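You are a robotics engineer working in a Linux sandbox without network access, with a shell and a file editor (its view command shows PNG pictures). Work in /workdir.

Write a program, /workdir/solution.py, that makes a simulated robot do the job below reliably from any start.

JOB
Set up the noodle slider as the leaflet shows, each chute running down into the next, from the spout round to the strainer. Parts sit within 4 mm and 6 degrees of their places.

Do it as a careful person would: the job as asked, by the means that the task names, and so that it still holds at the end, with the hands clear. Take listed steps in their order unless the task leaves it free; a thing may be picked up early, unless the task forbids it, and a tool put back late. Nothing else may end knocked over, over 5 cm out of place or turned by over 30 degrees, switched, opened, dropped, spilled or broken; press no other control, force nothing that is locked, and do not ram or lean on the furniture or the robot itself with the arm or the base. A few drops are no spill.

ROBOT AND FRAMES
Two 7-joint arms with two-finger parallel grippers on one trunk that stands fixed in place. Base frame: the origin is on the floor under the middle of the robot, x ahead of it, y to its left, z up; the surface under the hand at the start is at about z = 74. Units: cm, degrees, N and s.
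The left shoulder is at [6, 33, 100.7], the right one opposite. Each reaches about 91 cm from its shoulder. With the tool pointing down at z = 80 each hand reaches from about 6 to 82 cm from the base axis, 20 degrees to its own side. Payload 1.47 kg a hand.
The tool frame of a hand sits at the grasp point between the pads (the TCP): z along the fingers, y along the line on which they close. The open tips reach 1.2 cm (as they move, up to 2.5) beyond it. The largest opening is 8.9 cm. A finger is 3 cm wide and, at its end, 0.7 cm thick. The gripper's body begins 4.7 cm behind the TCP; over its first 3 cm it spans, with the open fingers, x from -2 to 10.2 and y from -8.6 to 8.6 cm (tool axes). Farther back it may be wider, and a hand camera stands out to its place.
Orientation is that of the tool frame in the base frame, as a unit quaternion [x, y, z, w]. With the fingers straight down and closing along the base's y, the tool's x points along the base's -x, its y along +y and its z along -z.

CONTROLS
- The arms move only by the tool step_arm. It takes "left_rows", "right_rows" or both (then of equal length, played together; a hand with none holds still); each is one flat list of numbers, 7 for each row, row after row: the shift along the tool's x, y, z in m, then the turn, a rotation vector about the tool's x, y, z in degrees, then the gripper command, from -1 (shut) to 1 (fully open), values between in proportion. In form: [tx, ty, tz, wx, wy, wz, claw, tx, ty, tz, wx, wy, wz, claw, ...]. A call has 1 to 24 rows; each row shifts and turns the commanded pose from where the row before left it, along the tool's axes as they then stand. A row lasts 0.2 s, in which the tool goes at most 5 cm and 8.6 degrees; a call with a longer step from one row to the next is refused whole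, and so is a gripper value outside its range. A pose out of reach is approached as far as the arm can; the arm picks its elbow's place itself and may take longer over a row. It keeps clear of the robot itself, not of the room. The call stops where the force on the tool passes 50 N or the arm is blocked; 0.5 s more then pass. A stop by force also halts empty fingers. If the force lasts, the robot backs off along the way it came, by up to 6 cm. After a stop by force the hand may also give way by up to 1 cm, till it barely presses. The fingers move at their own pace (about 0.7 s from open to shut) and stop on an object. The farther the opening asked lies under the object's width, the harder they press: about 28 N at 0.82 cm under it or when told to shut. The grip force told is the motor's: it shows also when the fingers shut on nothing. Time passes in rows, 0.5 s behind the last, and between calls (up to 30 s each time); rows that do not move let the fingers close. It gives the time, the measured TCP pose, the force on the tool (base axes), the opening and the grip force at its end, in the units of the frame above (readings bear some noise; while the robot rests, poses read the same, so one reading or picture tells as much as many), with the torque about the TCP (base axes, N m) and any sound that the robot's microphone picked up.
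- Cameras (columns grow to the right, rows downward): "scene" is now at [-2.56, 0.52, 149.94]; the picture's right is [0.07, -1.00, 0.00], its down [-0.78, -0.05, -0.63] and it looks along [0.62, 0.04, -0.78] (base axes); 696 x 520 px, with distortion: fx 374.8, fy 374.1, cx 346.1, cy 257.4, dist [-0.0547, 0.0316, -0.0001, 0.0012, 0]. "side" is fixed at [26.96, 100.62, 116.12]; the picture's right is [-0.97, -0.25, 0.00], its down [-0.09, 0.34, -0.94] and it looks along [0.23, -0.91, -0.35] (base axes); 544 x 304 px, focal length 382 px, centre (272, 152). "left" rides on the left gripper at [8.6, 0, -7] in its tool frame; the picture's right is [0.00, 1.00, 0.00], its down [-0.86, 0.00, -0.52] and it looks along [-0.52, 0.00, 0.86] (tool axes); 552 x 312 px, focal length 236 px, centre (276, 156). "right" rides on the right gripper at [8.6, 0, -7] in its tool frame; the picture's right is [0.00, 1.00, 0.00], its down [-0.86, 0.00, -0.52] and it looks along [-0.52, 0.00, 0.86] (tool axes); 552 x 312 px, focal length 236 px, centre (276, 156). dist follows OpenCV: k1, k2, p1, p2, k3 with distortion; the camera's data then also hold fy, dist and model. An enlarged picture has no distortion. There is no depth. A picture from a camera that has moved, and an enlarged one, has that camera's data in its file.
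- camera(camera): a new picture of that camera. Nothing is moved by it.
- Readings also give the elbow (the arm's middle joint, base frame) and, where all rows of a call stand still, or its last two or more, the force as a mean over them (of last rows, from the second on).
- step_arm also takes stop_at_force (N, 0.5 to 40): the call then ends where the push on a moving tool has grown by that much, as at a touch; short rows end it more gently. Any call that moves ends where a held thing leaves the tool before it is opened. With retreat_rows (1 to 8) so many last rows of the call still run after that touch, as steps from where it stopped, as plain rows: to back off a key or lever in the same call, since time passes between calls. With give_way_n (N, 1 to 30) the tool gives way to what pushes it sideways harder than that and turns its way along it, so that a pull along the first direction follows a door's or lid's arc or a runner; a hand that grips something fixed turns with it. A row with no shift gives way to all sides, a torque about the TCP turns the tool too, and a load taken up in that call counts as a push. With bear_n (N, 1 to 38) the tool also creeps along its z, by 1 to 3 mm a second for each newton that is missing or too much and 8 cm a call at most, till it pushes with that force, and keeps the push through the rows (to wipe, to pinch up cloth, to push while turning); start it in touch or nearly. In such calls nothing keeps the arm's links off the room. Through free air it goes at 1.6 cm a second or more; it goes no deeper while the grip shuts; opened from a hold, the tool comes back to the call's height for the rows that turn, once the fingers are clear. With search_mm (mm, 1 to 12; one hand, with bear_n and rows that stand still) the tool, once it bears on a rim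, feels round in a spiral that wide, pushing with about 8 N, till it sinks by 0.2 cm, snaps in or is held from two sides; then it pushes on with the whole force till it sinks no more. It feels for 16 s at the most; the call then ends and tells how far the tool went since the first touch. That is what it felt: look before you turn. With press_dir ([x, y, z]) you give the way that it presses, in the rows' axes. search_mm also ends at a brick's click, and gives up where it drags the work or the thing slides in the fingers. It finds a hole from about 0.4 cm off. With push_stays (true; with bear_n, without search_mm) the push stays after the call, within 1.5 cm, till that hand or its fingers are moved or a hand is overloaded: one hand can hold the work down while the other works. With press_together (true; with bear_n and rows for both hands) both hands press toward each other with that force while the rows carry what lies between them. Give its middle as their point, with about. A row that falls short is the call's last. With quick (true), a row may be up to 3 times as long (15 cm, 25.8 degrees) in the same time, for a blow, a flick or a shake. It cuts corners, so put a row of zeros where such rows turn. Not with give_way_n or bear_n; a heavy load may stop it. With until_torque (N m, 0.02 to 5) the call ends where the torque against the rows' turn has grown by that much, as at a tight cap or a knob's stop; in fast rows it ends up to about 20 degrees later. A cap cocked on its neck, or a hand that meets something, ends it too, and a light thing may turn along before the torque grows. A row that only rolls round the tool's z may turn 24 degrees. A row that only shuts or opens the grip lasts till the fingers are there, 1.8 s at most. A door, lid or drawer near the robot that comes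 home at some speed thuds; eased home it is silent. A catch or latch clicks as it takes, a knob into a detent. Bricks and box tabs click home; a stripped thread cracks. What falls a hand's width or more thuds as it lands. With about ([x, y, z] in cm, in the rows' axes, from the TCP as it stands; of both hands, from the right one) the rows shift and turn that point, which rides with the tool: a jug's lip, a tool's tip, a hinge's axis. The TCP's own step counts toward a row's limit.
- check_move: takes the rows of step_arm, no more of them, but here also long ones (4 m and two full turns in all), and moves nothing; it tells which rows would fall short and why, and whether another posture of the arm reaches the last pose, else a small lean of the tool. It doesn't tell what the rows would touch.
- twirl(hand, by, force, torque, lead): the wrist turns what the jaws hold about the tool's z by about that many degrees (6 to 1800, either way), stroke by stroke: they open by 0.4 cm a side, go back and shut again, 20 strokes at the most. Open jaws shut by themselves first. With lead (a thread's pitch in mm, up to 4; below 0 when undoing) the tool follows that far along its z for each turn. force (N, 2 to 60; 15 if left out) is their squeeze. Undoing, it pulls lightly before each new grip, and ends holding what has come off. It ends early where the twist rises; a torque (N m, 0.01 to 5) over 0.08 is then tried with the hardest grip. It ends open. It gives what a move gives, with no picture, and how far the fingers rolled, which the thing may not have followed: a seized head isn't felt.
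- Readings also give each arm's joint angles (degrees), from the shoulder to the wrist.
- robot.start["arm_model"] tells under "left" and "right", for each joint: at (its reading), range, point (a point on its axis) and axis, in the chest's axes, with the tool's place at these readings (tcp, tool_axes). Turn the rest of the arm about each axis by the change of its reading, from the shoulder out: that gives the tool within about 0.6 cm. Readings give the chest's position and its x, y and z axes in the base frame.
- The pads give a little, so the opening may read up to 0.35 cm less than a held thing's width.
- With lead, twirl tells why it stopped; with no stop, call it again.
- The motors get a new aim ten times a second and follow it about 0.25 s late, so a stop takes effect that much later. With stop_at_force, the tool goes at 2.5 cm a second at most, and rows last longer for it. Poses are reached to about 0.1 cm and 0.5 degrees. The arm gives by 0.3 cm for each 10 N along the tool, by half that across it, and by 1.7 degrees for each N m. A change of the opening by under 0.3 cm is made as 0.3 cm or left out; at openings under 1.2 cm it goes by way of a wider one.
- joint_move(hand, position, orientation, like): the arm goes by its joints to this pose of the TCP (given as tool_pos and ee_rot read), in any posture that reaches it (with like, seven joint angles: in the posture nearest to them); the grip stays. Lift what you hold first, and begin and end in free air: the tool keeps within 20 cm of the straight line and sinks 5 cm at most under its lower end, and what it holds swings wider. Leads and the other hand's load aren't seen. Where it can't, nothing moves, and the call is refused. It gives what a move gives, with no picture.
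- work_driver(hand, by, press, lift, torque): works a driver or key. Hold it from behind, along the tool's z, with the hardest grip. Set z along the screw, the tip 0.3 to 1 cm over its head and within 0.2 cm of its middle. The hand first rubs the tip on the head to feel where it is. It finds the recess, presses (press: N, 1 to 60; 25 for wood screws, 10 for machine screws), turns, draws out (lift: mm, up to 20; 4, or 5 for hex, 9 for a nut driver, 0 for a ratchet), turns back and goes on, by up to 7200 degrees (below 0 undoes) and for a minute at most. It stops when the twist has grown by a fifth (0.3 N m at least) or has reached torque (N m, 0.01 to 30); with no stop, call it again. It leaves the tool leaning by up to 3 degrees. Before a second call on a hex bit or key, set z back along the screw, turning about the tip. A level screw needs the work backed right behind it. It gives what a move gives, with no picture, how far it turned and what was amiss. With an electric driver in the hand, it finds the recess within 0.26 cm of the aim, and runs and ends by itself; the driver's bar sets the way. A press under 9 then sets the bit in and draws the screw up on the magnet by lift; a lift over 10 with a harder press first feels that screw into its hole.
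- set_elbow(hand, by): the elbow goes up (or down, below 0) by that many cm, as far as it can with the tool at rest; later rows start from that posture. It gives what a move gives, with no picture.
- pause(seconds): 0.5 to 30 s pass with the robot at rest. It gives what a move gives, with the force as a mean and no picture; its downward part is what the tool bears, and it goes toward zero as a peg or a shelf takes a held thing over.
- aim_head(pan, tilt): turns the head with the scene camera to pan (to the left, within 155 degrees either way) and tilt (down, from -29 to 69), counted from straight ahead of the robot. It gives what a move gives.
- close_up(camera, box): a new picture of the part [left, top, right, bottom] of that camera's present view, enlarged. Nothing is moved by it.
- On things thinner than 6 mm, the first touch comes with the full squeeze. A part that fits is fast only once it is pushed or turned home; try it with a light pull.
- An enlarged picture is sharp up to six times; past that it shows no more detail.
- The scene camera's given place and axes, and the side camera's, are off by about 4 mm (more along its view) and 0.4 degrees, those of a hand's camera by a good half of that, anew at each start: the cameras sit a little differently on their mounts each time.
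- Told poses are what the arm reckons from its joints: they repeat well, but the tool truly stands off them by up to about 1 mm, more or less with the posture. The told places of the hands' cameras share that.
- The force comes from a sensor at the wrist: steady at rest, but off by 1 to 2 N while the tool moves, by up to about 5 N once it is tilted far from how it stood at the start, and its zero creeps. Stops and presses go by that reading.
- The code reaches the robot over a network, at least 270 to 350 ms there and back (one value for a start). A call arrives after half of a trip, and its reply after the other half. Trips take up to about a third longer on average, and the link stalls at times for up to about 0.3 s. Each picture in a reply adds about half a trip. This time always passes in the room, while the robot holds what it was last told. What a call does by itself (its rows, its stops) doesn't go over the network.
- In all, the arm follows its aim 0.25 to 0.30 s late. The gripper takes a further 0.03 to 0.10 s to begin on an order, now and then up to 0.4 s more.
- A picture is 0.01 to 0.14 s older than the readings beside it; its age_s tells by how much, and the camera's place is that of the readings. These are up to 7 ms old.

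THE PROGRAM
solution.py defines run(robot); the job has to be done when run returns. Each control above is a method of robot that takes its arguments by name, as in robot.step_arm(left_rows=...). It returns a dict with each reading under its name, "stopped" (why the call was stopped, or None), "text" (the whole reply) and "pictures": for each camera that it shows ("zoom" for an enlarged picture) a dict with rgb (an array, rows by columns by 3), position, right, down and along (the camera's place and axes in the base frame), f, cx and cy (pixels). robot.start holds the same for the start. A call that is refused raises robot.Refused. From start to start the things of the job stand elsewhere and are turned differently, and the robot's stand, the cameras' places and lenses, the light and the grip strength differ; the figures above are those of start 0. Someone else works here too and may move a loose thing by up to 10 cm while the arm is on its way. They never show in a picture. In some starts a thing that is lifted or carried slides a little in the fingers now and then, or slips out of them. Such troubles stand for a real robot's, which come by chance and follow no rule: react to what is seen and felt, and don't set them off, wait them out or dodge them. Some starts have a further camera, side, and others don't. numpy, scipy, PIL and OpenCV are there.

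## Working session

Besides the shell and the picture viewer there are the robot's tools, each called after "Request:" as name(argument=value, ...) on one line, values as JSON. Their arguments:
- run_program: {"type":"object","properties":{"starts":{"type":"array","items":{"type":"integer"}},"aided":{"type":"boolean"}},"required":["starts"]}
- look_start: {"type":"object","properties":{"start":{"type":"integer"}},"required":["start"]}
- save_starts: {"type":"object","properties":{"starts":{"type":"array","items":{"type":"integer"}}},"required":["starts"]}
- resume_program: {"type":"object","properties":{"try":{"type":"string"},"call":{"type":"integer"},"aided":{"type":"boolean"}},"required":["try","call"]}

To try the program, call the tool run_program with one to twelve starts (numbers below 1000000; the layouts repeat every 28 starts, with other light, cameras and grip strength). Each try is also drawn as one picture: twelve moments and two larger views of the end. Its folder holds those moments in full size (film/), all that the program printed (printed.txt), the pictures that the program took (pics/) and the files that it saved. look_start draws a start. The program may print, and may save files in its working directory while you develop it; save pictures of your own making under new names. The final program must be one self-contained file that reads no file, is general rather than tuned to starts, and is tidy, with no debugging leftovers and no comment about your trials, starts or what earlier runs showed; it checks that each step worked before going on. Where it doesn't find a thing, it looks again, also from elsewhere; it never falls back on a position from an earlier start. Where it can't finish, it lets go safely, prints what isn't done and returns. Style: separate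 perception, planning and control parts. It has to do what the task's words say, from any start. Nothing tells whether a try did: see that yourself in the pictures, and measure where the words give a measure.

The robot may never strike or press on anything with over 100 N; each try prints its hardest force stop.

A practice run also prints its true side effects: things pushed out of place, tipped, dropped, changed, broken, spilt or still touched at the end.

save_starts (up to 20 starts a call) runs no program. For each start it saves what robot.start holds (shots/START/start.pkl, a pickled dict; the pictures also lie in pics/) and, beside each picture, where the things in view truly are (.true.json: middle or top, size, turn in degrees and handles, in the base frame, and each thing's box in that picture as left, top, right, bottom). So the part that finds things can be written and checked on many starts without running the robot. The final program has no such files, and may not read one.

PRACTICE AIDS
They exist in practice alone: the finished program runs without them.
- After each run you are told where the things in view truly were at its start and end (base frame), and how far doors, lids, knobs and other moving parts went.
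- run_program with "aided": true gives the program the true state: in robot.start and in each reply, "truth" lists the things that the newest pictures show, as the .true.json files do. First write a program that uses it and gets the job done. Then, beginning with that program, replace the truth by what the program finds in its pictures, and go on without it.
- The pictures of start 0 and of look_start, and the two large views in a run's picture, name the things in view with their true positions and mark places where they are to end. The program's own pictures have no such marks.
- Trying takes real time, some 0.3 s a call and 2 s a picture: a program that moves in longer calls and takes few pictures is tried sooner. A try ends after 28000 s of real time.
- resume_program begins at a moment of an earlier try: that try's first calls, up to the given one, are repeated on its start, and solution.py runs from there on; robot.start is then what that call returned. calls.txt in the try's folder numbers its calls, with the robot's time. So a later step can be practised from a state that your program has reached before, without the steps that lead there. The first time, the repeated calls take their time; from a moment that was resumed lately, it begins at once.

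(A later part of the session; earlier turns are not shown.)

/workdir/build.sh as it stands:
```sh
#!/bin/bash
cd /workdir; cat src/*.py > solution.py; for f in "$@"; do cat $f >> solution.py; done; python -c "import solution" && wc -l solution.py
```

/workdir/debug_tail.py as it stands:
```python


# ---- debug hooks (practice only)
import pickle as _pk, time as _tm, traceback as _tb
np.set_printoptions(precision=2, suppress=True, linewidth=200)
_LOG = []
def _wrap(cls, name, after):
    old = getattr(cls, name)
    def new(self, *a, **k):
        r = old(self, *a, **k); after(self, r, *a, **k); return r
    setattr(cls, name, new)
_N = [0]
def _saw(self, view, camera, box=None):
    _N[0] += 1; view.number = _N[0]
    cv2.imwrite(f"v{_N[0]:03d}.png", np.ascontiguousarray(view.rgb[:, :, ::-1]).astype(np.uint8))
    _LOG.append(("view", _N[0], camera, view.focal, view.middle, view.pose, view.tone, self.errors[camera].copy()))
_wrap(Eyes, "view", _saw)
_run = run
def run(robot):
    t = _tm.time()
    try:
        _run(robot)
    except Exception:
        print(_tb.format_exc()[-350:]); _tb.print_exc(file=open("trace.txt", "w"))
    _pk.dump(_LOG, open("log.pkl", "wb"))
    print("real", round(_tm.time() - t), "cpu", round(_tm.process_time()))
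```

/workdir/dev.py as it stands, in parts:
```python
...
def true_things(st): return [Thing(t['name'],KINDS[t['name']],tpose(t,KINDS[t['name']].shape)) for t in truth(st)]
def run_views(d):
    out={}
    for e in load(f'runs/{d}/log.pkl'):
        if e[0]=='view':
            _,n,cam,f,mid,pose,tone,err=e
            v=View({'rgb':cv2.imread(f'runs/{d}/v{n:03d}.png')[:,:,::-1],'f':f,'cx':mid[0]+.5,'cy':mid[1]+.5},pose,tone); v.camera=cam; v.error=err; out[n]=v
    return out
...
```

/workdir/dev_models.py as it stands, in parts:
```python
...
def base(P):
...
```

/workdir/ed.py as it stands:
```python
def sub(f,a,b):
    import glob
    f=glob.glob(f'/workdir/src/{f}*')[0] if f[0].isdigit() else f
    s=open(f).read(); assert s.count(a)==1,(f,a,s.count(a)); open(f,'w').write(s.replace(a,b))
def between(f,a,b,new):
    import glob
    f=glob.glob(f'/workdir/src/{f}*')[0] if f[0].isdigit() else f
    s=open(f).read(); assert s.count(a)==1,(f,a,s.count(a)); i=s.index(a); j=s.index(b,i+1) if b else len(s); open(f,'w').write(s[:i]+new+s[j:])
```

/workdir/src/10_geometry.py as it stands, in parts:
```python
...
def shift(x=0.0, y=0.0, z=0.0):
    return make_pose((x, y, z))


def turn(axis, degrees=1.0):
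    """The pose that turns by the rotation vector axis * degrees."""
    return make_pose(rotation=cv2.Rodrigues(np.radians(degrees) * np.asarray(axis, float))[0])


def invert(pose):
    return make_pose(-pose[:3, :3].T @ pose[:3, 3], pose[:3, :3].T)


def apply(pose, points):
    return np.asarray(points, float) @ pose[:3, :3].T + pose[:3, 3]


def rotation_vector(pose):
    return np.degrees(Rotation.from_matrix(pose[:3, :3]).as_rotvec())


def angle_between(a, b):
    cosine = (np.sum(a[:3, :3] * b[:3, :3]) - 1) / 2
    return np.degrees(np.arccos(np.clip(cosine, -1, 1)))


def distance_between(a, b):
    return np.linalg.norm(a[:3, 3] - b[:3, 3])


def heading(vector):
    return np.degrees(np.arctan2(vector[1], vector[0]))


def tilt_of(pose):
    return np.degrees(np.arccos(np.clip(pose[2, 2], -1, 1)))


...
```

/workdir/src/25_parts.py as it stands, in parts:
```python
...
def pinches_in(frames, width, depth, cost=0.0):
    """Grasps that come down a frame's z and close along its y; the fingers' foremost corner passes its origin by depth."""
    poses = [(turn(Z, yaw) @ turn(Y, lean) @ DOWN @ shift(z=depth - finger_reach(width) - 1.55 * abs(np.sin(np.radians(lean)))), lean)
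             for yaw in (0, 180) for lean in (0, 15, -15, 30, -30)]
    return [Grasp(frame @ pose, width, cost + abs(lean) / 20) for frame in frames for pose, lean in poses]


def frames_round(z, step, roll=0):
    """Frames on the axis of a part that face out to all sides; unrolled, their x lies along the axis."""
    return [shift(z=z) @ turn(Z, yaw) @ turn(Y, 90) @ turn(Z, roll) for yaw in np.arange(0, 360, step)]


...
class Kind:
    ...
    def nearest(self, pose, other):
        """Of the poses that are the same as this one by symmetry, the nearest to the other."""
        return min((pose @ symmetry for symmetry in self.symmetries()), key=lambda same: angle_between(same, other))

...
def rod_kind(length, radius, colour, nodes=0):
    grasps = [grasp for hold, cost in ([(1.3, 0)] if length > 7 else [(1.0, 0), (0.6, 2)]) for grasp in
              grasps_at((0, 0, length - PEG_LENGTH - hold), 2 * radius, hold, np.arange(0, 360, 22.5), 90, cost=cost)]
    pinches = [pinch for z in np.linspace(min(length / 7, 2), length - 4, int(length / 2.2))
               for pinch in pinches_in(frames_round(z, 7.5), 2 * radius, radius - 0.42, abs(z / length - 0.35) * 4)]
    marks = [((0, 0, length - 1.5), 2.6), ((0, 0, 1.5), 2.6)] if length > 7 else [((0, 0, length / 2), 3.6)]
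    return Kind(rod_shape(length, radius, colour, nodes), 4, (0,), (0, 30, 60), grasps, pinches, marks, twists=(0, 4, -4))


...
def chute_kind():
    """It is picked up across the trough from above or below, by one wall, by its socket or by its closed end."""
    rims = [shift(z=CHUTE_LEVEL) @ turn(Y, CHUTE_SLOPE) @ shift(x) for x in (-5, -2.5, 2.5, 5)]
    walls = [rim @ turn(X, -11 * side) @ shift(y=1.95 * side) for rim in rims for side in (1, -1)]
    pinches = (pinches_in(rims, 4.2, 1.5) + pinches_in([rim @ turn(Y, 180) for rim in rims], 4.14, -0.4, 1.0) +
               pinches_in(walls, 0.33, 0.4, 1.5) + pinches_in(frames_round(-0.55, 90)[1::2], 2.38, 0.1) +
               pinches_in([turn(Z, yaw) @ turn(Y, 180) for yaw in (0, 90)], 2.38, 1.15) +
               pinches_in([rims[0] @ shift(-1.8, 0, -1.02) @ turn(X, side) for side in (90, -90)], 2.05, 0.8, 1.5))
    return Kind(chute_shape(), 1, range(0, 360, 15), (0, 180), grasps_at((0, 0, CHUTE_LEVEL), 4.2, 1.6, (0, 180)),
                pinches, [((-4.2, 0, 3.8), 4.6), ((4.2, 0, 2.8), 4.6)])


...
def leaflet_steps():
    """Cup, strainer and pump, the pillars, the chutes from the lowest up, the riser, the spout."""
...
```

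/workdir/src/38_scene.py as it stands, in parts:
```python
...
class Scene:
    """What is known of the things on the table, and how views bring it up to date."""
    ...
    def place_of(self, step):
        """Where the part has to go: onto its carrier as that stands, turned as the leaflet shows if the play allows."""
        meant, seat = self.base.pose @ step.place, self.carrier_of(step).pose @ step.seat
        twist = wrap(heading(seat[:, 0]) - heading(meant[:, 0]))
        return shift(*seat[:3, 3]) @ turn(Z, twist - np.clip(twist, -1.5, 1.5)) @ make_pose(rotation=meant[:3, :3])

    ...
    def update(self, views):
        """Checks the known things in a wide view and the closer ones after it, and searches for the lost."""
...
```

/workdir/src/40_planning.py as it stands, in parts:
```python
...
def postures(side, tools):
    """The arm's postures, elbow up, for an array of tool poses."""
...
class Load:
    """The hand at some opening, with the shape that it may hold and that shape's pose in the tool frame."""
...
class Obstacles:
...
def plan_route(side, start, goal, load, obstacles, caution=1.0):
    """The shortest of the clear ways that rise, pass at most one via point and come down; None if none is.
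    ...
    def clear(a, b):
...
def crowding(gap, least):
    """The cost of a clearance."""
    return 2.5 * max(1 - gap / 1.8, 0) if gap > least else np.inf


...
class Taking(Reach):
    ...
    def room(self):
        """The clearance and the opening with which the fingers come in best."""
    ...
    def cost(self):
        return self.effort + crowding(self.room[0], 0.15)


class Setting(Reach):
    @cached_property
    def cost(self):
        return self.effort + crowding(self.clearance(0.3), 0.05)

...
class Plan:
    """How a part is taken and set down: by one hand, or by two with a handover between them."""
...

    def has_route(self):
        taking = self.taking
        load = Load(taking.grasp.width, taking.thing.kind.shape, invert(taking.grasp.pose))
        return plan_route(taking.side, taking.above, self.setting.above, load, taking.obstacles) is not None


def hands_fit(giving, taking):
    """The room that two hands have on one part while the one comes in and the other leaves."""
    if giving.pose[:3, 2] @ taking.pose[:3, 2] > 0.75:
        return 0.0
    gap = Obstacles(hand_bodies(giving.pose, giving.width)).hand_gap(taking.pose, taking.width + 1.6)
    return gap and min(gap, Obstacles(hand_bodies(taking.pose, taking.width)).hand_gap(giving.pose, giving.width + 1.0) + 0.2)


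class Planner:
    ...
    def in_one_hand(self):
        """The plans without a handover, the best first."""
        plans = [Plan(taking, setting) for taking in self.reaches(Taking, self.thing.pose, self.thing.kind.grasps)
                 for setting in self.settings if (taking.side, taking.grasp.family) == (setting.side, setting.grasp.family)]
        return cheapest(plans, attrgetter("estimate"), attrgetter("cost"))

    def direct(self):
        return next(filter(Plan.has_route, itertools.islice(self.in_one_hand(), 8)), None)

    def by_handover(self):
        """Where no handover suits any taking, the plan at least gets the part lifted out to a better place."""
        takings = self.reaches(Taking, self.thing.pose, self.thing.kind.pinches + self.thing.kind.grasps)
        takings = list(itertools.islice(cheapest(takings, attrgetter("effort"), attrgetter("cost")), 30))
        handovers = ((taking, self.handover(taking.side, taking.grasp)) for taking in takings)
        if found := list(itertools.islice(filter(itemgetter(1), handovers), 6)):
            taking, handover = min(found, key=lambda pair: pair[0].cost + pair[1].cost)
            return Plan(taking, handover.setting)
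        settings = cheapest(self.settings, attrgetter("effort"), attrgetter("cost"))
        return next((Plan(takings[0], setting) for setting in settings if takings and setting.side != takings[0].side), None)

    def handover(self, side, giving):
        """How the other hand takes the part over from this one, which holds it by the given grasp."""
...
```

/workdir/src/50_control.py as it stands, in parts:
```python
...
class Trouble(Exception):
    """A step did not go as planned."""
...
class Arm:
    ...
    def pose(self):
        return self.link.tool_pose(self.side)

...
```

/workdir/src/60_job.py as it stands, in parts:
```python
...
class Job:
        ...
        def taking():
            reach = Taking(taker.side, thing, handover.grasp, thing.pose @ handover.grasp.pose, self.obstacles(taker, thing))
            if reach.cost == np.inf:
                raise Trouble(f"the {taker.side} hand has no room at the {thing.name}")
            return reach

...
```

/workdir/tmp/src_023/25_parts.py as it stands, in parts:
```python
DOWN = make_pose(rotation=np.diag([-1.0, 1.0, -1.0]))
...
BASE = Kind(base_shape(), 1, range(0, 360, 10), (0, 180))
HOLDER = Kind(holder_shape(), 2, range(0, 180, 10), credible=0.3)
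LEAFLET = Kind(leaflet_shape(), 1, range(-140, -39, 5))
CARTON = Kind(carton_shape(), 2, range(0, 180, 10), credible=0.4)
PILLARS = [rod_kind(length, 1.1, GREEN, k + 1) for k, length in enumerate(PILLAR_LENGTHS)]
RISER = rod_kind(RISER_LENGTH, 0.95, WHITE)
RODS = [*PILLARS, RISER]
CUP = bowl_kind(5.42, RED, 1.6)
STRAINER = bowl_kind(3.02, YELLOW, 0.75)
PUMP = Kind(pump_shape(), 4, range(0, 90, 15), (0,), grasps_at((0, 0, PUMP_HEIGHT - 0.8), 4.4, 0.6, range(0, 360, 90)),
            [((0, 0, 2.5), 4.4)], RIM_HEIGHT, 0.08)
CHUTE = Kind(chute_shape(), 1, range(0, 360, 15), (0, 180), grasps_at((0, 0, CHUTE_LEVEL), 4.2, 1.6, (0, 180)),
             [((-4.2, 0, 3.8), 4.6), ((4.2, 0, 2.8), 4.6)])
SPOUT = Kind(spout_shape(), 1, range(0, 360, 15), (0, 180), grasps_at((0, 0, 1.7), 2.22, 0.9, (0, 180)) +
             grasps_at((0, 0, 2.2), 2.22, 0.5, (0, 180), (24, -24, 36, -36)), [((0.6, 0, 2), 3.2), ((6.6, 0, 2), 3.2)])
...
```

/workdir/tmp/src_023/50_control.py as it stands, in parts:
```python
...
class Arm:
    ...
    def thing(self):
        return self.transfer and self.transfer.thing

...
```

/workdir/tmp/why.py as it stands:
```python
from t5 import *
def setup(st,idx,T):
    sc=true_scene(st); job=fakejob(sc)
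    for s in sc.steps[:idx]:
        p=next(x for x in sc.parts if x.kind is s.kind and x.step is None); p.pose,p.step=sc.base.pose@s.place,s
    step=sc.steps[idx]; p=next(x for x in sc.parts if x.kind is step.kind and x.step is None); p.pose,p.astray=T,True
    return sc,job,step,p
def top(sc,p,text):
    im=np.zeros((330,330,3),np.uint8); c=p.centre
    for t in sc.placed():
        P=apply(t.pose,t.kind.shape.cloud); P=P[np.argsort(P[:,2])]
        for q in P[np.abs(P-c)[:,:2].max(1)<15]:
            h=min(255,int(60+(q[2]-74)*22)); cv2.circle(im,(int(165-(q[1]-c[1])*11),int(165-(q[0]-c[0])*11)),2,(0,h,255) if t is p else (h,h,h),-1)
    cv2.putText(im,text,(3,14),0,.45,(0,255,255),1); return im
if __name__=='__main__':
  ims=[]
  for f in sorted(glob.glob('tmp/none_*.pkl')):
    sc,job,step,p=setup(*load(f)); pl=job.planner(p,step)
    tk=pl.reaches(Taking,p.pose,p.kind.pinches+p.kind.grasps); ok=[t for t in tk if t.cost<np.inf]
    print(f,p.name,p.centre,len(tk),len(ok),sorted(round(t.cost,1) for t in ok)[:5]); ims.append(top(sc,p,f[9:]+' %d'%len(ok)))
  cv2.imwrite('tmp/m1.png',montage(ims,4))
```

View /workdir/tmp/m1.png

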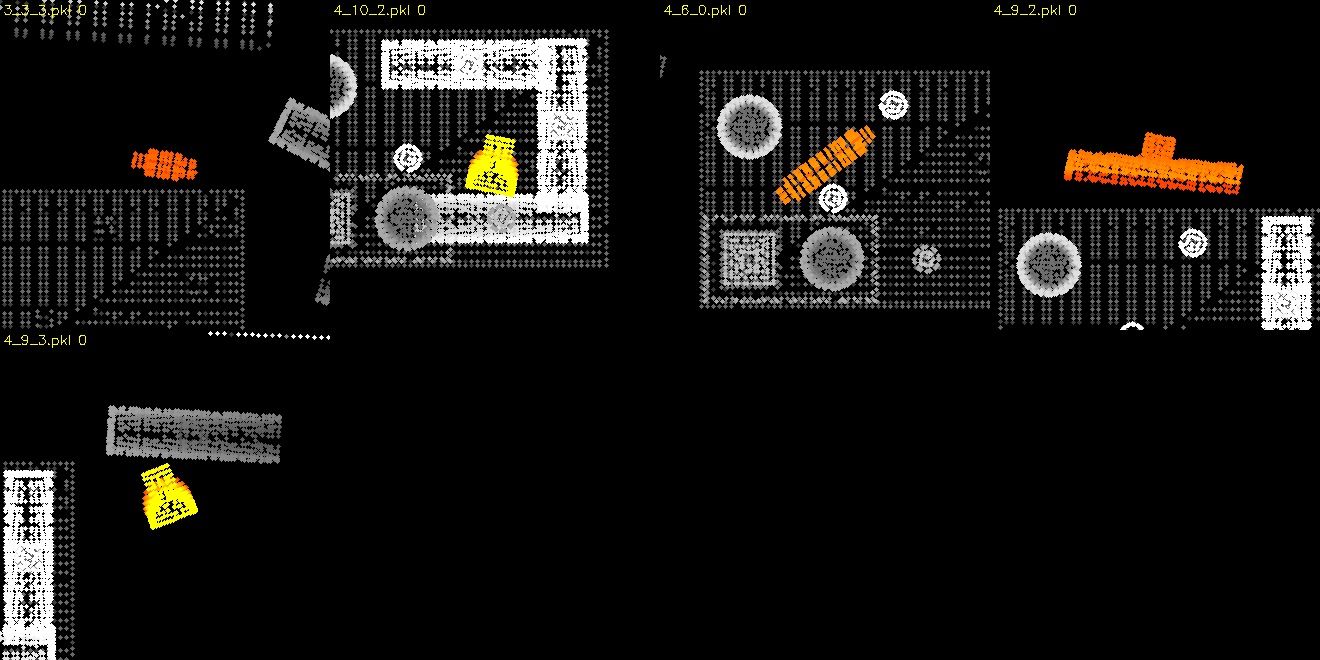

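```bash
cd /workdir && cat > tmp/edit_e.py <<'EOF'
from ed import *
between('25', "    pinches = [pinch for z in np.linspace(", "    marks = ", '''    end = min(length / 7, 2)
    pinches = [pinch for z in np.linspace(end, length - end, int(length / 2.2) + 3)
               for pinch in pinches_in(frames_round(z, 7.5), 2 * radius, radius - 0.42, abs(z / length - 0.35) * 4 + 4 * (z > length - 3.9))]
    pinches += pinches_in(frames_round(length / 2, 15, 90), length, 0.6, 5) * (length < 7)
''')
sub('25', '''for side in (90, -90)], 2.05, 0.8, 1.5))''', '''for side in (90, -90)], 2.05, 0.8, 1.5) +
               pinches_in([rims[k] @ shift(2.7 * end, 0, -0.8) @ turn(Y, 90 * end) for k, end in ((0, -1), (-1, 1))], 4.2, 2.5, 1.0))''')
sub('25', "from above or below, by one wall,", "from above, below or an end, by one wall,")
sub('40', '''        return self.effort + crowding(self.room[0], 0.15)
''', '''        return self.effort + crowding(self.room[0], 0.15)

    def leads_to(self, tool, caution):
        """Whether the lifted thing can be carried to this tool pose."""
        load = Load(self.grasp.width, self.thing.kind.shape, invert(self.grasp.pose))
        return plan_route(self.side, self.above, tool, load, self.obstacles, caution) is not None
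''')
between('40', "\n    def has_route(", "\n\ndef hands_fit", "")
sub('40', '''        return next(filter(Plan.has_route, itertools.islice(self.in_one_hand(), 8)), None)
''', '''        return next((plan for plan in itertools.islice(self.in_one_hand(), 8) if plan.taking.leads_to(plan.setting.above, 1.0)), None)
''')
sub('40', '''        handovers = ((taking, self.handover(taking.side, taking.grasp)) for taking in takings)
        if found := list(itertools.islice(filter(itemgetter(1), handovers), 6)):
''', '''        pairs = ((taking, handover) for taking in takings if (handover := self.handover(taking.side, taking.grasp))
                 and taking.leads_to(handover.pose @ taking.grasp.pose, 0.3))
        if found := list(itertools.islice(pairs, 6)):
''')
EOF
./py tmp/edit_e.py; ./py tmp/why.py
cat > dbg_a.py <<'EOF'
_SHAPES = {"base": BASE, "holder": HOLDER, "leaflet": LEAFLET, "carton": CARTON, "riser": RISER, "cup": CUP, "strainer": STRAINER, "pump": PUMP, "chute": CHUTE, "spout": SPOUT, **{f"p{k}": p for k, p in enumerate(PILLARS)}}
def _name(shape):
    for n, k in _SHAPES.items():
        if k.shape is shape: return n
    return round(float(np.abs(shape.corners[:, 1]).min() * 2), 1)
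_fit_pose = fit_pose
_last = [None]
def fit_pose(views, shape, guess, spread, others=(), axes=None):
    fit = _fit_pose(views, shape, guess, spread, others, axes)
    fit.record = dict(views=[v.number for v in views], shape=_name(shape), guess=guess, spread=spread, others=[(_name(s), p) for s, p in others],
                      screens=[[(_name(s), p) for s, p in v.screens] for v in views], axes=axes, pose=fit.pose, quality=fit.quality, support=fit.support, firmness=fit.firmness, stage=_stage[-1])
    _LOG.append(("fit", fit.record)); _last[0] = fit
    return fit
_credit = credit
def credit(views, shape, fit, others):
    c = _credit(views, shape, fit, others); _last[0] = fit; fit.record["credit"] = c
    return c
_stage = [""]
_out = open("detail.txt", "w")
def _say(*a):
    print(*a, file=_out, flush=True)
def _staged(cls, name):
    old = getattr(cls, name)
    def new(self, *a, **k):
        _stage.append(name)
        try: return old(self, *a, **k)
        finally: _stage.pop()
    setattr(cls, name, new)
def _before(cls, name, first):
    old = getattr(cls, name)
    def new(self, *a, **k):
        first(self, *a, **k); return old(self, *a, **k)
    setattr(cls, name, new)
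_init = Trouble.__init__
def _trouble(self, text):
    _say("   !! call", _calls[0], text); _init(self, text)
Trouble.__init__ = _trouble
def _delta(a, b): return "d%s r%s" % (b[:3, 3] - a[:3, 3], rotation_vector(b @ invert(a)).round(1))
def _fitline(tag):
    f = _last[0]; r = f.record
    _say("  ", tag, "v", r["views"], "q %.2f f %.2f s %.2f c %.2f" % (f.quality, f.firmness, f.support, r.get("credit", -1)), _delta(r["guess"], f.pose))
_calls = [0]
def _called(self, reply, control, **k):
    _calls[0] += 1
    if reply.get("stopped"): _say("   stop at call", _calls[0], reply["stopped"][:110])
    if control == "set_elbow": _say("   elbow by %.1f" % k["by"], _posture(_job[0].arms[k["hand"]]))
    if "truth" in reply: _LOG.append(("truth", _calls[0], reply["truth"]))
    if _calls[0] % 100 == 0: _pk.dump(_LOG, open("log.pkl", "wb"))
_wrap(Link, "call", _called)
_job = [None]
_wrap(Job, "__init__", lambda self, r, robot: _job.__setitem__(0, self))
_old_update = Scene.update
def _show(t): return (t.name[:9], *np.round(t.centre, 1).tolist(), round(heading(t.pose[:, 0])), round(tilt_of(t.pose)))
def _update(self, views):
    before = {t: t.pose for t in self.fixtures + self.parts}
    _old_update(self, views)
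    _say("   survey v", views[0].number, "lost", [t.name for t in before if t.lost], "changed", [_show(t) for t in before if t.pose is not before[t]])
Scene.update = _update
_wrap(Scene, "review", lambda self, r, thing, views: thing.lost and _fitline("review lost " + thing.name))
_wrap(Scene, "traces_of", lambda self, r, part, views: _say("   traces of", part.name, np.round(r, 1).tolist()))
_wrap(Scene, "locate", lambda self, r, part, views: (_say("   locate v", [v.number for v in views], "LOST" if part.lost else _show(part)), _fitline("  last fit")))
def _cal(self, r):
    _say(*[(c, e[:3, 3], rotation_vector(e)) for c, e in self.eyes.errors.items()], self.scene.base.pose[:3, 3], heading(self.scene.base.pose[:, 0]))
_wrap(Job, "calibrate", _cal)
_before(Job, "mount", lambda self, step: _say("==", step.name, "call", _calls[0], "t", self.link.readings["clock"]))
_before(Job, "put_down", lambda self, arm: _say("   PUT DOWN call", _calls[0]))
_before(Job, "hand_over", lambda self, arm, step: _say("   HANDOVER call", _calls[0]))
_before(Job, "set_in", lambda self, arm, goal: _say("   set in at", goal[:3, 3], "call", _calls[0]))
_wrap(Planner, "handover", lambda self, h, side, g: h and self.thing.held_by and _say("   meeting", apply(h.pose, self.thing.kind.shape.centre), "cost %.1f" % h.cost, "slants %.0f %.0f" % (180 - tilt_of(h.pose @ g.pose), 180 - tilt_of(h.pose @ h.grasp.pose)), "lean %.0f" % (180 - tilt_of(h.grasp.pose))))
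_wrap(Scene, "measure", lambda self, r, *a, **k: _fitline("measure"))
_wrap(Scene, "measure_hold", lambda self, r, kind, views, tool, hold: (_fitline("hold"), r is not None and (distance_between(r, hold) > 0.4 or angle_between(r, hold) > 4) and _say("   HOLD MOVED", _delta(hold, r))))
_wrap(Scene, "measure_seat", lambda self, r, *a, **k: _fitline("seat"))
_wrap(Job, "approach", lambda self, t, *a: _say("   plan", t.side, "cost %.1f gap %.2f w %.2f slant %.0f" % (t.cost, t.room[0], t.grasp.width, 180 - tilt_of(t.tool)), "set by", self.plan.setting.side, _posture(self.arms[t.side])))
def _posture(arm):
    p = postures(arm.side, arm.pose)
    return "J %s model J7 %.0f elbow off %.0f" % (np.round(arm.link.readings[arm.side + "_joint angles"]).astype(int), p.joints[0, 6], np.linalg.norm(p.links[0, 0] - arm.link.readings[arm.side + "_elbow"]))
_wrap(Job, "let_go", lambda self, r, arm: _say("   left at", _posture(arm)))
_wrap(Arm, "set_opening", lambda self, r, o: _say("   opening %.2f ->" % o, self.width, "F", self.link.readings[self.side + "_contact_force"], "call", _calls[0]))
_wrap(Arm, "feel", lambda self, r, goal, **k: r and _say("   feel", r, _delta(goal, self.pose), "F", self.link.readings[self.side + "_contact_force"], "M", self.link.readings[self.side + "_moment"]))
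_trace = []
_wrap(Arm, "lower_onto", lambda self, r, point, goal: (_trace.clear(), _trace.extend([apply(self.pose, point) - goal, round(self.upward_force, 1)])))
_wrap(Arm, "slide", lambda self, r, *a, **k: _trace.append(round(float(self.upward_force), 1)))
_wrap(Arm, "poke", lambda self, r, target, entry, most: _say("   poke", r == 0, "%.2f" % r, apply(self.pose, self.hold[:3, 3]) - target, "<%.1f" % most, *_trace))
def _sits(self, r, step, pose):
    if _stage[-1] != "find":
        place = step.kind.nearest(self.place_of(step) @ step.sags[0], pose)
        _say("   SITS", r, apply(pose, step.kind.shape.centre) - apply(place, step.kind.shape.centre), rotation_vector(pose @ invert(place)).round(1))
_wrap(Scene, "sits_right", _sits)
for _n in ("review", "find", "locate", "measure", "measure_hold", "measure_seat"): _staged(Scene, _n)
_staged(Job, "calibrate")
EOF
./build.sh debug_tail.py dbg_a.py; cat > tmp/init.py <<'EOF'
from dev import *
import sys
for d in sys.argv[1:]:
    V=run_views(d); st=int(d.split('start')[1]); T=true_things(st); sc=Scene(leaflet_steps()); t0=time.time()
    sc.update([V[k] for k in (1,2,3,4)])
    out=[]
    for t in sc.fixtures+sc.parts:
        if t.lost: out.append(t.name+' LOST'); continue
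        m=[x for x in T if x.kind is t.kind]
        if m:
            x=min(m,key=lambda x:np.linalg.norm(x.centre-t.centre)); e=np.linalg.norm(x.centre-t.centre); a=angle_between(t.kind.nearest(t.pose,x.pose),x.pose)
            if e>1.5 or a>12 and t.kind not in RODS: out.append('%s %.1f %.0f'%(t.name,e,a))
    print(d,out,'t%.0f'%(time.time()-t0),flush=True)
EOF
(./py tmp/init.py 023_start0 023_start1 023_start3 023_start4 023_start5 023_start7 > tmp/o1.txt 2>&1 & ./py tmp/init.py 023_start8 023_start9 023_start10 023_start11 023_start12 023_start13 > tmp/o2.txt 2>&1; wait); cat tmp/o1.txt tmp/o2.txt
```

```text
tmp/none_3_3_3.pkl shortest pillar [63.4  -2.96 75.14] 589 25 [np.float64(4.8), np.float64(4.8), np.float64(5.2), np.float64(5.2), np.float64(5.2)]
tmp/none_4_10_2.pkl chute [43.83 -4.91 83.72] 28 19 [np.float64(1.8), np.float64(1.8), np.float64(1.8), np.float64(2.0), np.float64(2.0)]
tmp/none_4_6_0.pkl short pillar [57.5  -6.26 77.16] 860 0 []
tmp/none_4_9_2.pkl chute [70.05 -9.05 75.76] 2 0 []
tmp/none_4_9_3.pkl chute [ 63.12 -33.37  81.7 ] 6 6 [np.float64(0.6), np.float64(1.0), np.float64(1.6), np.float64(2.7), np.float64(3.6)]
2235 solution.py
/workdir/src/20_models.py:109: RuntimeWarning: invalid value encountered in sqrt
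  return np.sqrt(5.5 ** 2 - (opening / 2 - 0.9) ** 2) - 3.0
023_start0 [] t10
023_start1 ['chute LOST'] t8
023_start3 [] t9
023_start4 ['spout LOST'] t8
023_start5 [] t8
023_start7 [] t7
/workdir/src/20_models.py:109: RuntimeWarning: invalid value encountered in sqrt
  return np.sqrt(5.5 ** 2 - (opening / 2 - 0.9) ** 2) - 3.0
023_start8 [] t9
023_start9 [] t8
023_start10 ['chute LOST', 'riser pipe 1.5 1'] t8
023_start11 ['riser pipe 1.5 2'] t7
023_start12 [] t8
023_start13 [] t7/workdir/src/20_models.py:109: RuntimeWarning: invalid value encountered in sqrt
  return np.sqrt(5.5 ** 2 - (opening / 2 - 0.9) ** 2) - 3.0
/workdir/solution.py:305: RuntimeWarning: invalid value encountered in sqrt
  return np.sqrt(5.5 ** 2 - (opening / 2 - 0.9) ** 2) - 3.0
```

```bash
cd /workdir && python - <<'EOF'
from ed import *
sub('25', "    pinches += pinches_in(frames_round(length / 2, 15, 90), length, 0.6, 5) * (length < 7)\n", "    if length < 7:\n        pinches += pinches_in(frames_round(length / 2, 15, 90), length, 0.6, 5)\n")
EOF
./build.sh debug_tail.py dbg_a.py; for s in 1 4 10; do grep -m4 survey runs/023_start$s/detail.txt | cut -c1-70; done; grep -n "==\|!!" runs/023_start4/detail.txt | head -20;  grep -n "==\|!!" runs/023_start10/detail.txt | head -8; sed -n 355,362p runs/023_start4/calls.txt | cut -c1-200
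```

```text
2236 solution.py
   survey v 1 lost ['chute'] changed [('base', 45.2, -10.4, 76.6, -90,
   survey v 5 lost [] changed [('chute', 25.6, -36.4, 76.4, 90, 0)]
   survey v 19 lost [] changed [('carton', 78.6, -64.8, 78.6, 88, 0), 
   survey v 33 lost [] changed []
   survey v 1 lost ['spout'] changed [('base', 45.9, 4.5, 76.6, -90, 0
   survey v 5 lost [] changed [('spout', 25.8, 22.0, 75.8, -96, 0)]
   survey v 19 lost [] changed [('carton', 78.9, -49.8, 78.7, 88, 0), 
   survey v 32 lost [] changed []
   survey v 1 lost ['chute'] changed [('base', 44.7, -5.2, 76.5, -90, 
   survey v 5 lost [] changed [('leaflet', 78.3, -9.0, 86.6, -90, 0), 
   survey v 19 lost [] changed [('carton', 78.8, -59.6, 78.7, 88, 0), 
   survey v 27 lost ['dipping cup'] changed []
6:== dipping cup call 47 t 102.1
23:== strainer call 88 t 168.6
39:== pump call 127 t 232.3
60:== shortest pillar call 208 t 357.6
77:== tallest pillar call 255 t 436.2
86:   !! call 281 the tallest pillar slipped out of the fingers
89:== tall pillar call 289 t 494.6
106:== short pillar call 341 t 573.0
113:   !! call 356 the short pillar slipped out of the fingers
116:== short pillar call 365 t 622.2
118:   !! call 369 the short pillar isn't where it should be
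121:== short pillar call 377 t 647.0
123:   !! call 381 the short pillar isn't where it should be
126:== short pillar call 389 t 670.6
128:   !! call 393 the short pillar isn't where it should be
131:== short pillar call 401 t 696.6
133:   !! call 405 the short pillar isn't where it should be
136:== short pillar call 413 t 720.4
138:   !! call 417 the short pillar isn't where it should be
141:== short pillar call 425 t 746.1
6:== dipping cup call 47 t 106.3
13:   !! call 59 the dipping cup slipped out of the fingers
35:== dipping cup call 126 t 296.5
36:   !! call 126 the part is nowhere to be seen
56:== dipping cup call 188 t 443.1
57:   !! call 188 the part is nowhere to be seen
77:== dipping cup call 250 t 589.6
78:   !! call 250 the part is nowhere to be seen
355 605.2 s step_arm
356 608.8 s step_arm
357 610.3 s step_arm
358 612.3 s step_arm
359 616.6 s step_arm
360 620.9 s step_arm
361 622.2 s aim_head
362 622.5 s close_up
```

Request:
resume_program(try="023_start4", call=358, aided=true)

```text
start 4: the program ran to its end; ended at 2228 s after 837 calls; force stops 1, the hardest at 50 N; side effects: none; picture: runs/024_start4/film.png
truly, at the start (base frame, cm): shortest pillar middle [61.9, 16.0, 76.8], turned 48.0 degrees; noodle chute middle [34.1, -16.6, 76.4], turned 18.0 degrees; short pillar middle [58.5, 42.7, 79.7], turned -91.0 degrees; noodle chute middle [39.1, -30.5, 76.4], turned -101.0 degrees; tall pillar middle [58.1, 26.5, 82.0], turned -91.0 degrees; noodle chute middle [46.5, -24.0, 76.4], turned 88.0 degrees; tallest pillar middle [58.4, 37.3, 84.2], turned -91.0 degrees; noodle chute middle [58.5, -23.2, 76.4], turned -118.0 degrees; water pump middle [43.0, 30.5, 76.0], turned -150.0 degrees; noodle strainer middle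 [32.6, 52.7, 75.6], turned -179.0 degrees; dipping cup middle [48.3, 46.6, 76.8], turned -20.0 degrees; riser pipe middle [58.7, 48.1, 85.0], turned -91.0 degrees; water spout middle [25.3, 22.3, 76.1], turned -96.0 degrees; slider base middle [45.3, 5.0, 76.6], turned -90.0 degrees; pillar holder middle [58.4, 37.3, 75.0], turned -91.0 degrees; slider leaflet middle [77.2, 8.4, 87.3], turned -93.0 degrees
truly, at the end (base frame, cm): shortest pillar middle [39.0, -0.5, 77.5], turned 90.0 degrees; noodle chute middle [39.0, -0.5, 81.4], turned 90.0 degrees; short pillar middle [47.5, -6.0, 79.7], turned 0.0 degrees; noodle chute middle [53.0, 2.5, 90.4], turned -90.0 degrees; tall pillar middle [53.0, 2.5, 82.0], turned -90.0 degrees; noodle chute middle [44.5, 8.0, 94.9], turned 0.0 degrees; tallest pillar middle [44.5, 8.0, 84.2], turned -90.0 degrees; noodle chute middle [47.5, -6.0, 85.9], turned 180.0 degrees; water pump middle [39.1, 15.6, 78.0], turned -180.0 degrees; noodle strainer middle [39.0, 8.1, 77.6], turned 172.0 degrees; dipping cup middle [51.1, 15.6, 78.8], turned -13.0 degrees; riser pipe middle [39.1, 15.2, 89.0], turned -90.0 degrees; water spout middle [39.2, 11.1, 99.8], turned -90.0 degrees
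At the short pillar: the short pillar isn't where it should be.
At the short pillar: the short pillar isn't where it should be.
At the chute on the tallest pillar: the chute slipped out of the fingers.
At the spout: the spout slipped out of the fingers.
At the spout: the right arm stopped: it fell short.
The noodle slider is set up.
real 2210 cpu 158
```

View /workdir/runs/024_start4/film.png

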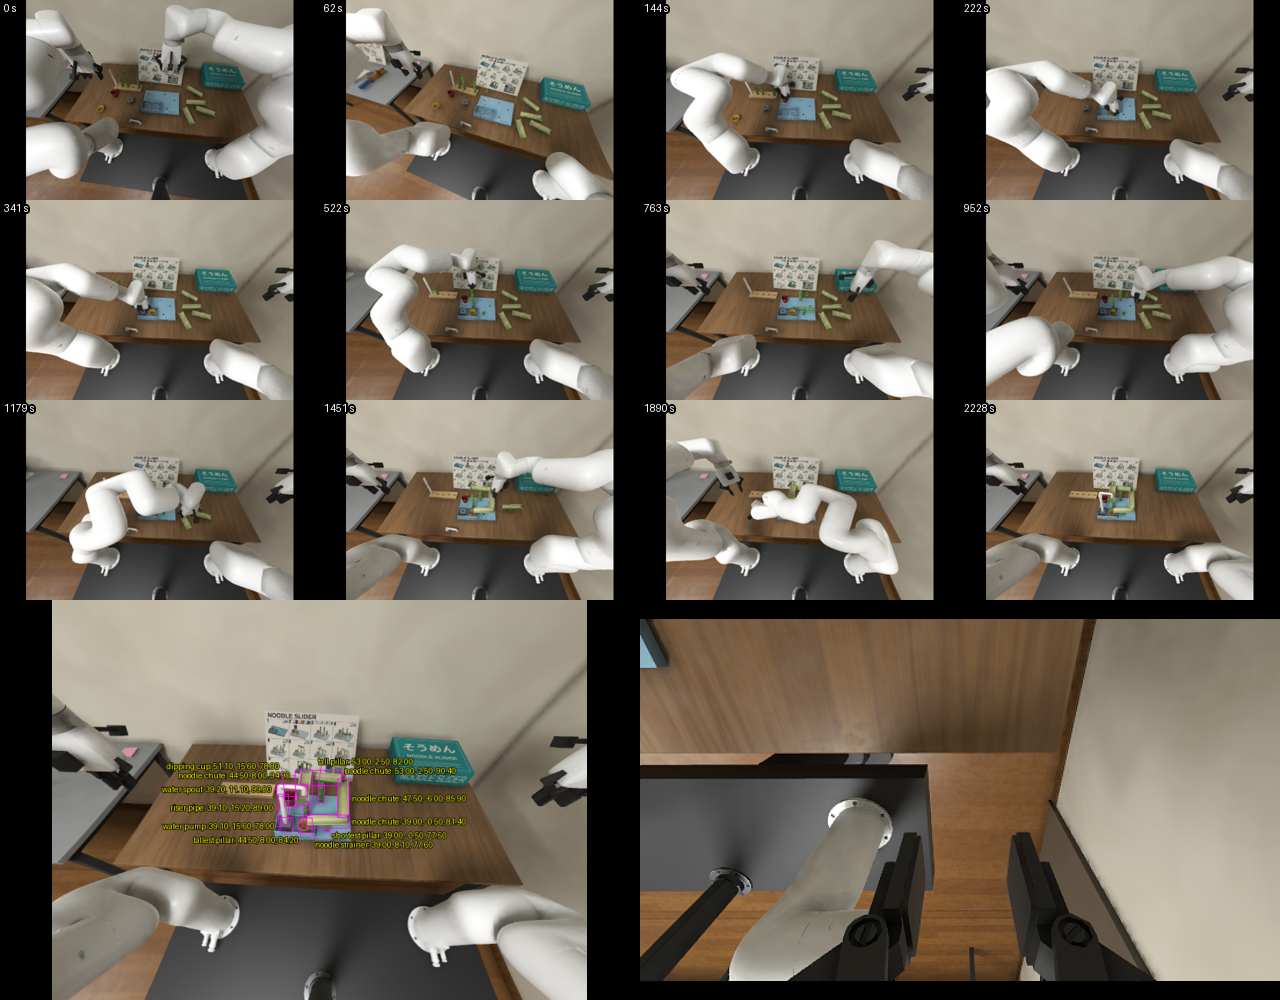

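```bash
cd /workdir && cut -c1-210 runs/024_start4/detail.txt | awk '/== chute on the shortest/{exit} {print}' | sed -n 3,80p
```

```text
   elbow by 2.9 J [-16 -33 -16 120  -9  92 -30] model J7 -40 elbow off 6
('scene', array([-0.1 ,  0.07, -0.21]), array([-0.18, -0.23,  0.19])) ('left', array([-0.13,  0.27,  0.44]), array([-0.14,  0.05,  0.09])) ('right', array([-0.3 , -0.08, -0.05]), array([ 0.12, -0.02,  0.11])) [
   survey v 19 lost [] changed [('carton', 78.9, -49.9, 78.7, 88, 0), ('leaflet', 77.4, 8.4, 87.4, -93, 0), ('pillar ho', 58.5, 37.3, 75.0, 89, 0), ('chute', 58.5, -23.2, 76.4, -118, 0), ('chute', 46.5, -24.0, 
== short pillar call 50 t 712.0
   seat v [23, 24] q 0.60 f 0.44 s 0.26 c -1.00 d[ 0.06  0.08 -0.08] r[ 0.1  0.  -0. ]
   measure v [25, 26] q 0.10 f 0.03 s 0.02 c 0.04 d[ 0.23  0.19 -0.02] r[-0.1  0.  -3.6]
   !! call 58 the short pillar isn't where it should be
   opening 5.55 -> 5.57 F [-0.1, 0.1, -0.5] call 59
   review lost tallest pillar v [28, 29, 30] q 0.07 f 0.02 s 0.01 c 0.00 d[-0.21  0.39 -0.01] r[ 0.  -0.  -0.2]
   survey v 27 lost ['tallest pillar'] changed [('short pil', 56.6, -3.1, 79.0, 2, 0)]
   survey v 31 lost ['tallest pillar'] changed []
   survey v 35 lost ['tallest pillar'] changed []
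   traces of tallest pillar [[44.5, -1.4, 76.1], [44.8, -1.5, 75.9]]
   locate v [43, 44, 45] ('tallest p', 43.9, -1.4, 77.2, 177, 90)
     last fit v [43, 44, 45] q 0.84 f 0.75 s 0.34 c 0.84 d[ 0.   -0.    0.01] r[0.1 2.5 0. ]
   elbow by 3.5 J [-15 -33 -16 120  -9  92 -30] model J7 -40 elbow off 6
== tallest pillar call 92 t 791.6
   seat v [46, 47] q 0.41 f 0.36 s 0.24 c -1.00 d[-0.1  -0.13  0.16] r[-0.  -0.1  0. ]
   measure v [48, 49] q 0.56 f 0.39 s 0.21 c 0.56 d[ 0.06  0.13 -0.02] r[0.8 4.6 0.2]
   plan left cost 2.6 gap 0.34 w 2.20 slant 3 set by right J [ -9  22  51 116 -20  54 140] model J7 124 elbow off 8
   measure v [50, 51] q 0.48 f 0.36 s 0.16 c 0.48 d[ 0.04  0.01 -0.07] r[-0.4 -2.7 -0.1]
   opening 0.00 -> 2.16 F [-0.3, 0.3, 0.0] call 109
   HANDOVER call 110
   hold v [52, 53] q 0.70 f 0.46 s 0.22 c 0.70 d[-0.05  0.   -0.08] r[-0.4  1.3  0.2]
   meeting [48.   32.   83.99] cost 3.1 slants 45 45 lean 0
   hold v [54, 55] q 0.54 f 0.35 s 0.24 c 0.54 d[-0.    0.02  0.02] r[ 0.2  0.7 -0.6]
   measure v [56, 57] q 0.80 f 0.74 s 0.35 c 0.80 d[ 0.02 -0.2   0.12] r[-0.4 -2.1  1.4]
   plan right cost 0.0 gap 1.80 w 2.20 slant 45 set by right J [ 23  28  28 101  42  26   4] model J7 -5 elbow off 5
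   measure v [58, 59] q 0.76 f 0.57 s 0.31 c 0.76 d[-0.01 -0.03 -0.03] r[ 0.  -0.6  0.8]
   opening 0.00 -> 2.2 F [0.7, -0.6, 0.2] call 124
   opening 3.76 -> 3.76 F [-0.8, 1.4, -0.4] call 125
   left at J [-60  16  33 121  32  71  46] model J7 40 elbow off 4
   set in at [44.49  7.96 74.77] call 128
   hold v [60, 61] q 0.67 f 0.60 s 0.25 c 0.67 d[ 0.03  0.12 -0.09] r[-0.1  0.2  0. ]
   hold v [62, 63] q 0.44 f 0.39 s 0.14 c 0.44 d[0.   0.01 0.02] r[ 0.   0.1 -0.7]
   poke True 0.00 [ 0.17  0.1  -0.04] <1.2 [-0.02 -0.01  0.03] -0.1 0.0 0.0 0.1 -0.3 0.3 0.0 1.0 5.1 7.9 11.9 4.4
   hold v [64, 65] q 0.41 f 0.40 s 0.13 c 0.41 d[-0.1  -0.03  0.02] r[-0.1  0.4 -0.1]
   opening 3.80 -> 3.76 F [0.3, -0.5, 0.2] call 153
   left at J [43 17  4 91 -1 72 48] model J7 47 elbow off 0
   measure v [66, 67] q 0.47 f 0.41 s 0.16 c 0.44 d[ 0.05 -0.03  0.11] r[-0.   0.1 -0.1]
   SITS True [ 0.07 -0.03  0.11] [-0.   0.1 -0.1]
   elbow by 4.6 J [-13 -33 -18 120 -10  92 -29] model J7 -40 elbow off 7
   survey v 68 lost [] changed []
== short pillar call 164 t 943.2
   seat v [72, 73] q 0.73 f 0.52 s 0.36 c -1.00 d[-0.01 -0.03  0.01] r[ 0.1  0.  -0.1]
   measure v [74, 75] q 0.08 f 0.02 s 0.02 c 0.03 d[ 0.11  0.04 -0.05] r[ 0.   0.1 -0.1]
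   !! call 171 the short pillar isn't where it should be
   opening 5.55 -> 5.57 F [0.4, -0.7, 0.4] call 172
   survey v 76 lost ['short pillar'] changed []
   traces of short pillar [[59.4, -3.2, 76.1], [59.4, -3.2, 76.2]]
   locate v [84, 85, 86] ('short pil', 59.3, -3.3, 76.1, -37, 73)
     last fit v [84, 85, 86] q 0.98 f 0.94 s 0.57 c 0.98 d[0.   0.01 0.01] r[-3.5  0.3  1. ]
   elbow by 2.7 J [-14 -33 -17 120  -9  92 -29] model J7 -40 elbow off 7
== short pillar call 196 t 1012.0
   seat v [87, 88] q 0.79 f 0.50 s 0.52 c -1.00 d[-0.04 -0.04 -0.  ] r[0.  0.  0.1]
   elbow by 7.9 J [-125  -38  158   90    3   45   33] model J7 44 elbow off 5
   measure v [89, 90] q 0.69 f 0.47 s 0.29 c 0.69 d[ 0.18  0.17 -0.11] r[-1.   0.5  0.6]
   plan left cost 2.8 gap 0.87 w 2.20 slant 13 set by right J [-127  -39  159   88    5   46   31] model J7 42 elbow off 5
   measure v [91, 92] q 0.73 f 0.58 s 0.30 c 0.73 d[-0.16 -0.02 -0.12] r[ 0.8  0.2 -0.5]
   opening 0.00 -> 2.2 F [0.0, 0.0, -0.4] call 214
   HANDOVER call 215
   hold v [93, 94] q 0.43 f 0.34 s 0.17 c 0.43 d[ 0.05 -0.04  0.14] r[-0.7 -0.1  0.4]
   meeting [62.   16.   83.99] cost 2.8 slants 36 36 lean 12
   hold v [95, 96] q 0.58 f 0.49 s 0.20 c 0.58 d[ 0.03 -0.12  0.03] r[ 0.1 -1.3  2.1]
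   measure v [97, 98] q 0.61 f 0.56 s 0.30 c 0.61 d[-0.06 -0.01  0.12] r[ 0.3  0.2 -0.4]
   plan right cost 0.0 gap 1.80 w 2.20 slant 36 set by right J [ 24  37   8  81  37  49 -77] model J7 -80 elbow off 1
   measure v [99, 100] q 0.63 f 0.56 s 0.25 c 0.63 d[-0.02  0.01 -0.04] r[-0.2 -0.1  0.2]
   opening 0.00 -> 2.2 F [-0.5, -0.3, 1.0] call 231
   opening 3.80 -> 3.76 F [-0.4, 1.2, -0.4] call 232
   left at J [-150  -31  140  101   58   73   58] model J7 66 elbow off 7
   elbow by 6.1 J [-170   39  149  119  -19   95  -18] model J7 -40 elbow off 14
   set in at [47.48 -6.1  74.74] call 236
   hold v [101, 102] q 0.68 f 0.57 s 0.30 c 0.68 d[ 0.06  0.14 -0.07] r[-0.1 -0.1  0. ]
   hold v [103, 104] q 0.49 f 0.44 s 0.19 c 0.49 d[-0.02 -0.   -0.01] r[-0.   0.1  0.5]
   poke True 0.00 [0.04 0.06 0.01] <2.1 [ 0.01 -0.   -0.03] 0.6 0.6 0.5 0.9 0.4 0.6 0.6 4.1 9.9 13.7 4.5
   hold v [105, 106] q 0.46 f 0.38 s 0.18 c 0.46 d[-0.02  0.06  0.01] r[0.5 0.2 0.1]
   opening 3.80 -> 3.76 F [0.0, -0.2, 0.9] call 258
   left at J [ 28   4  -1 126  15  46 -73] model J7 -73 elbow off 0
```

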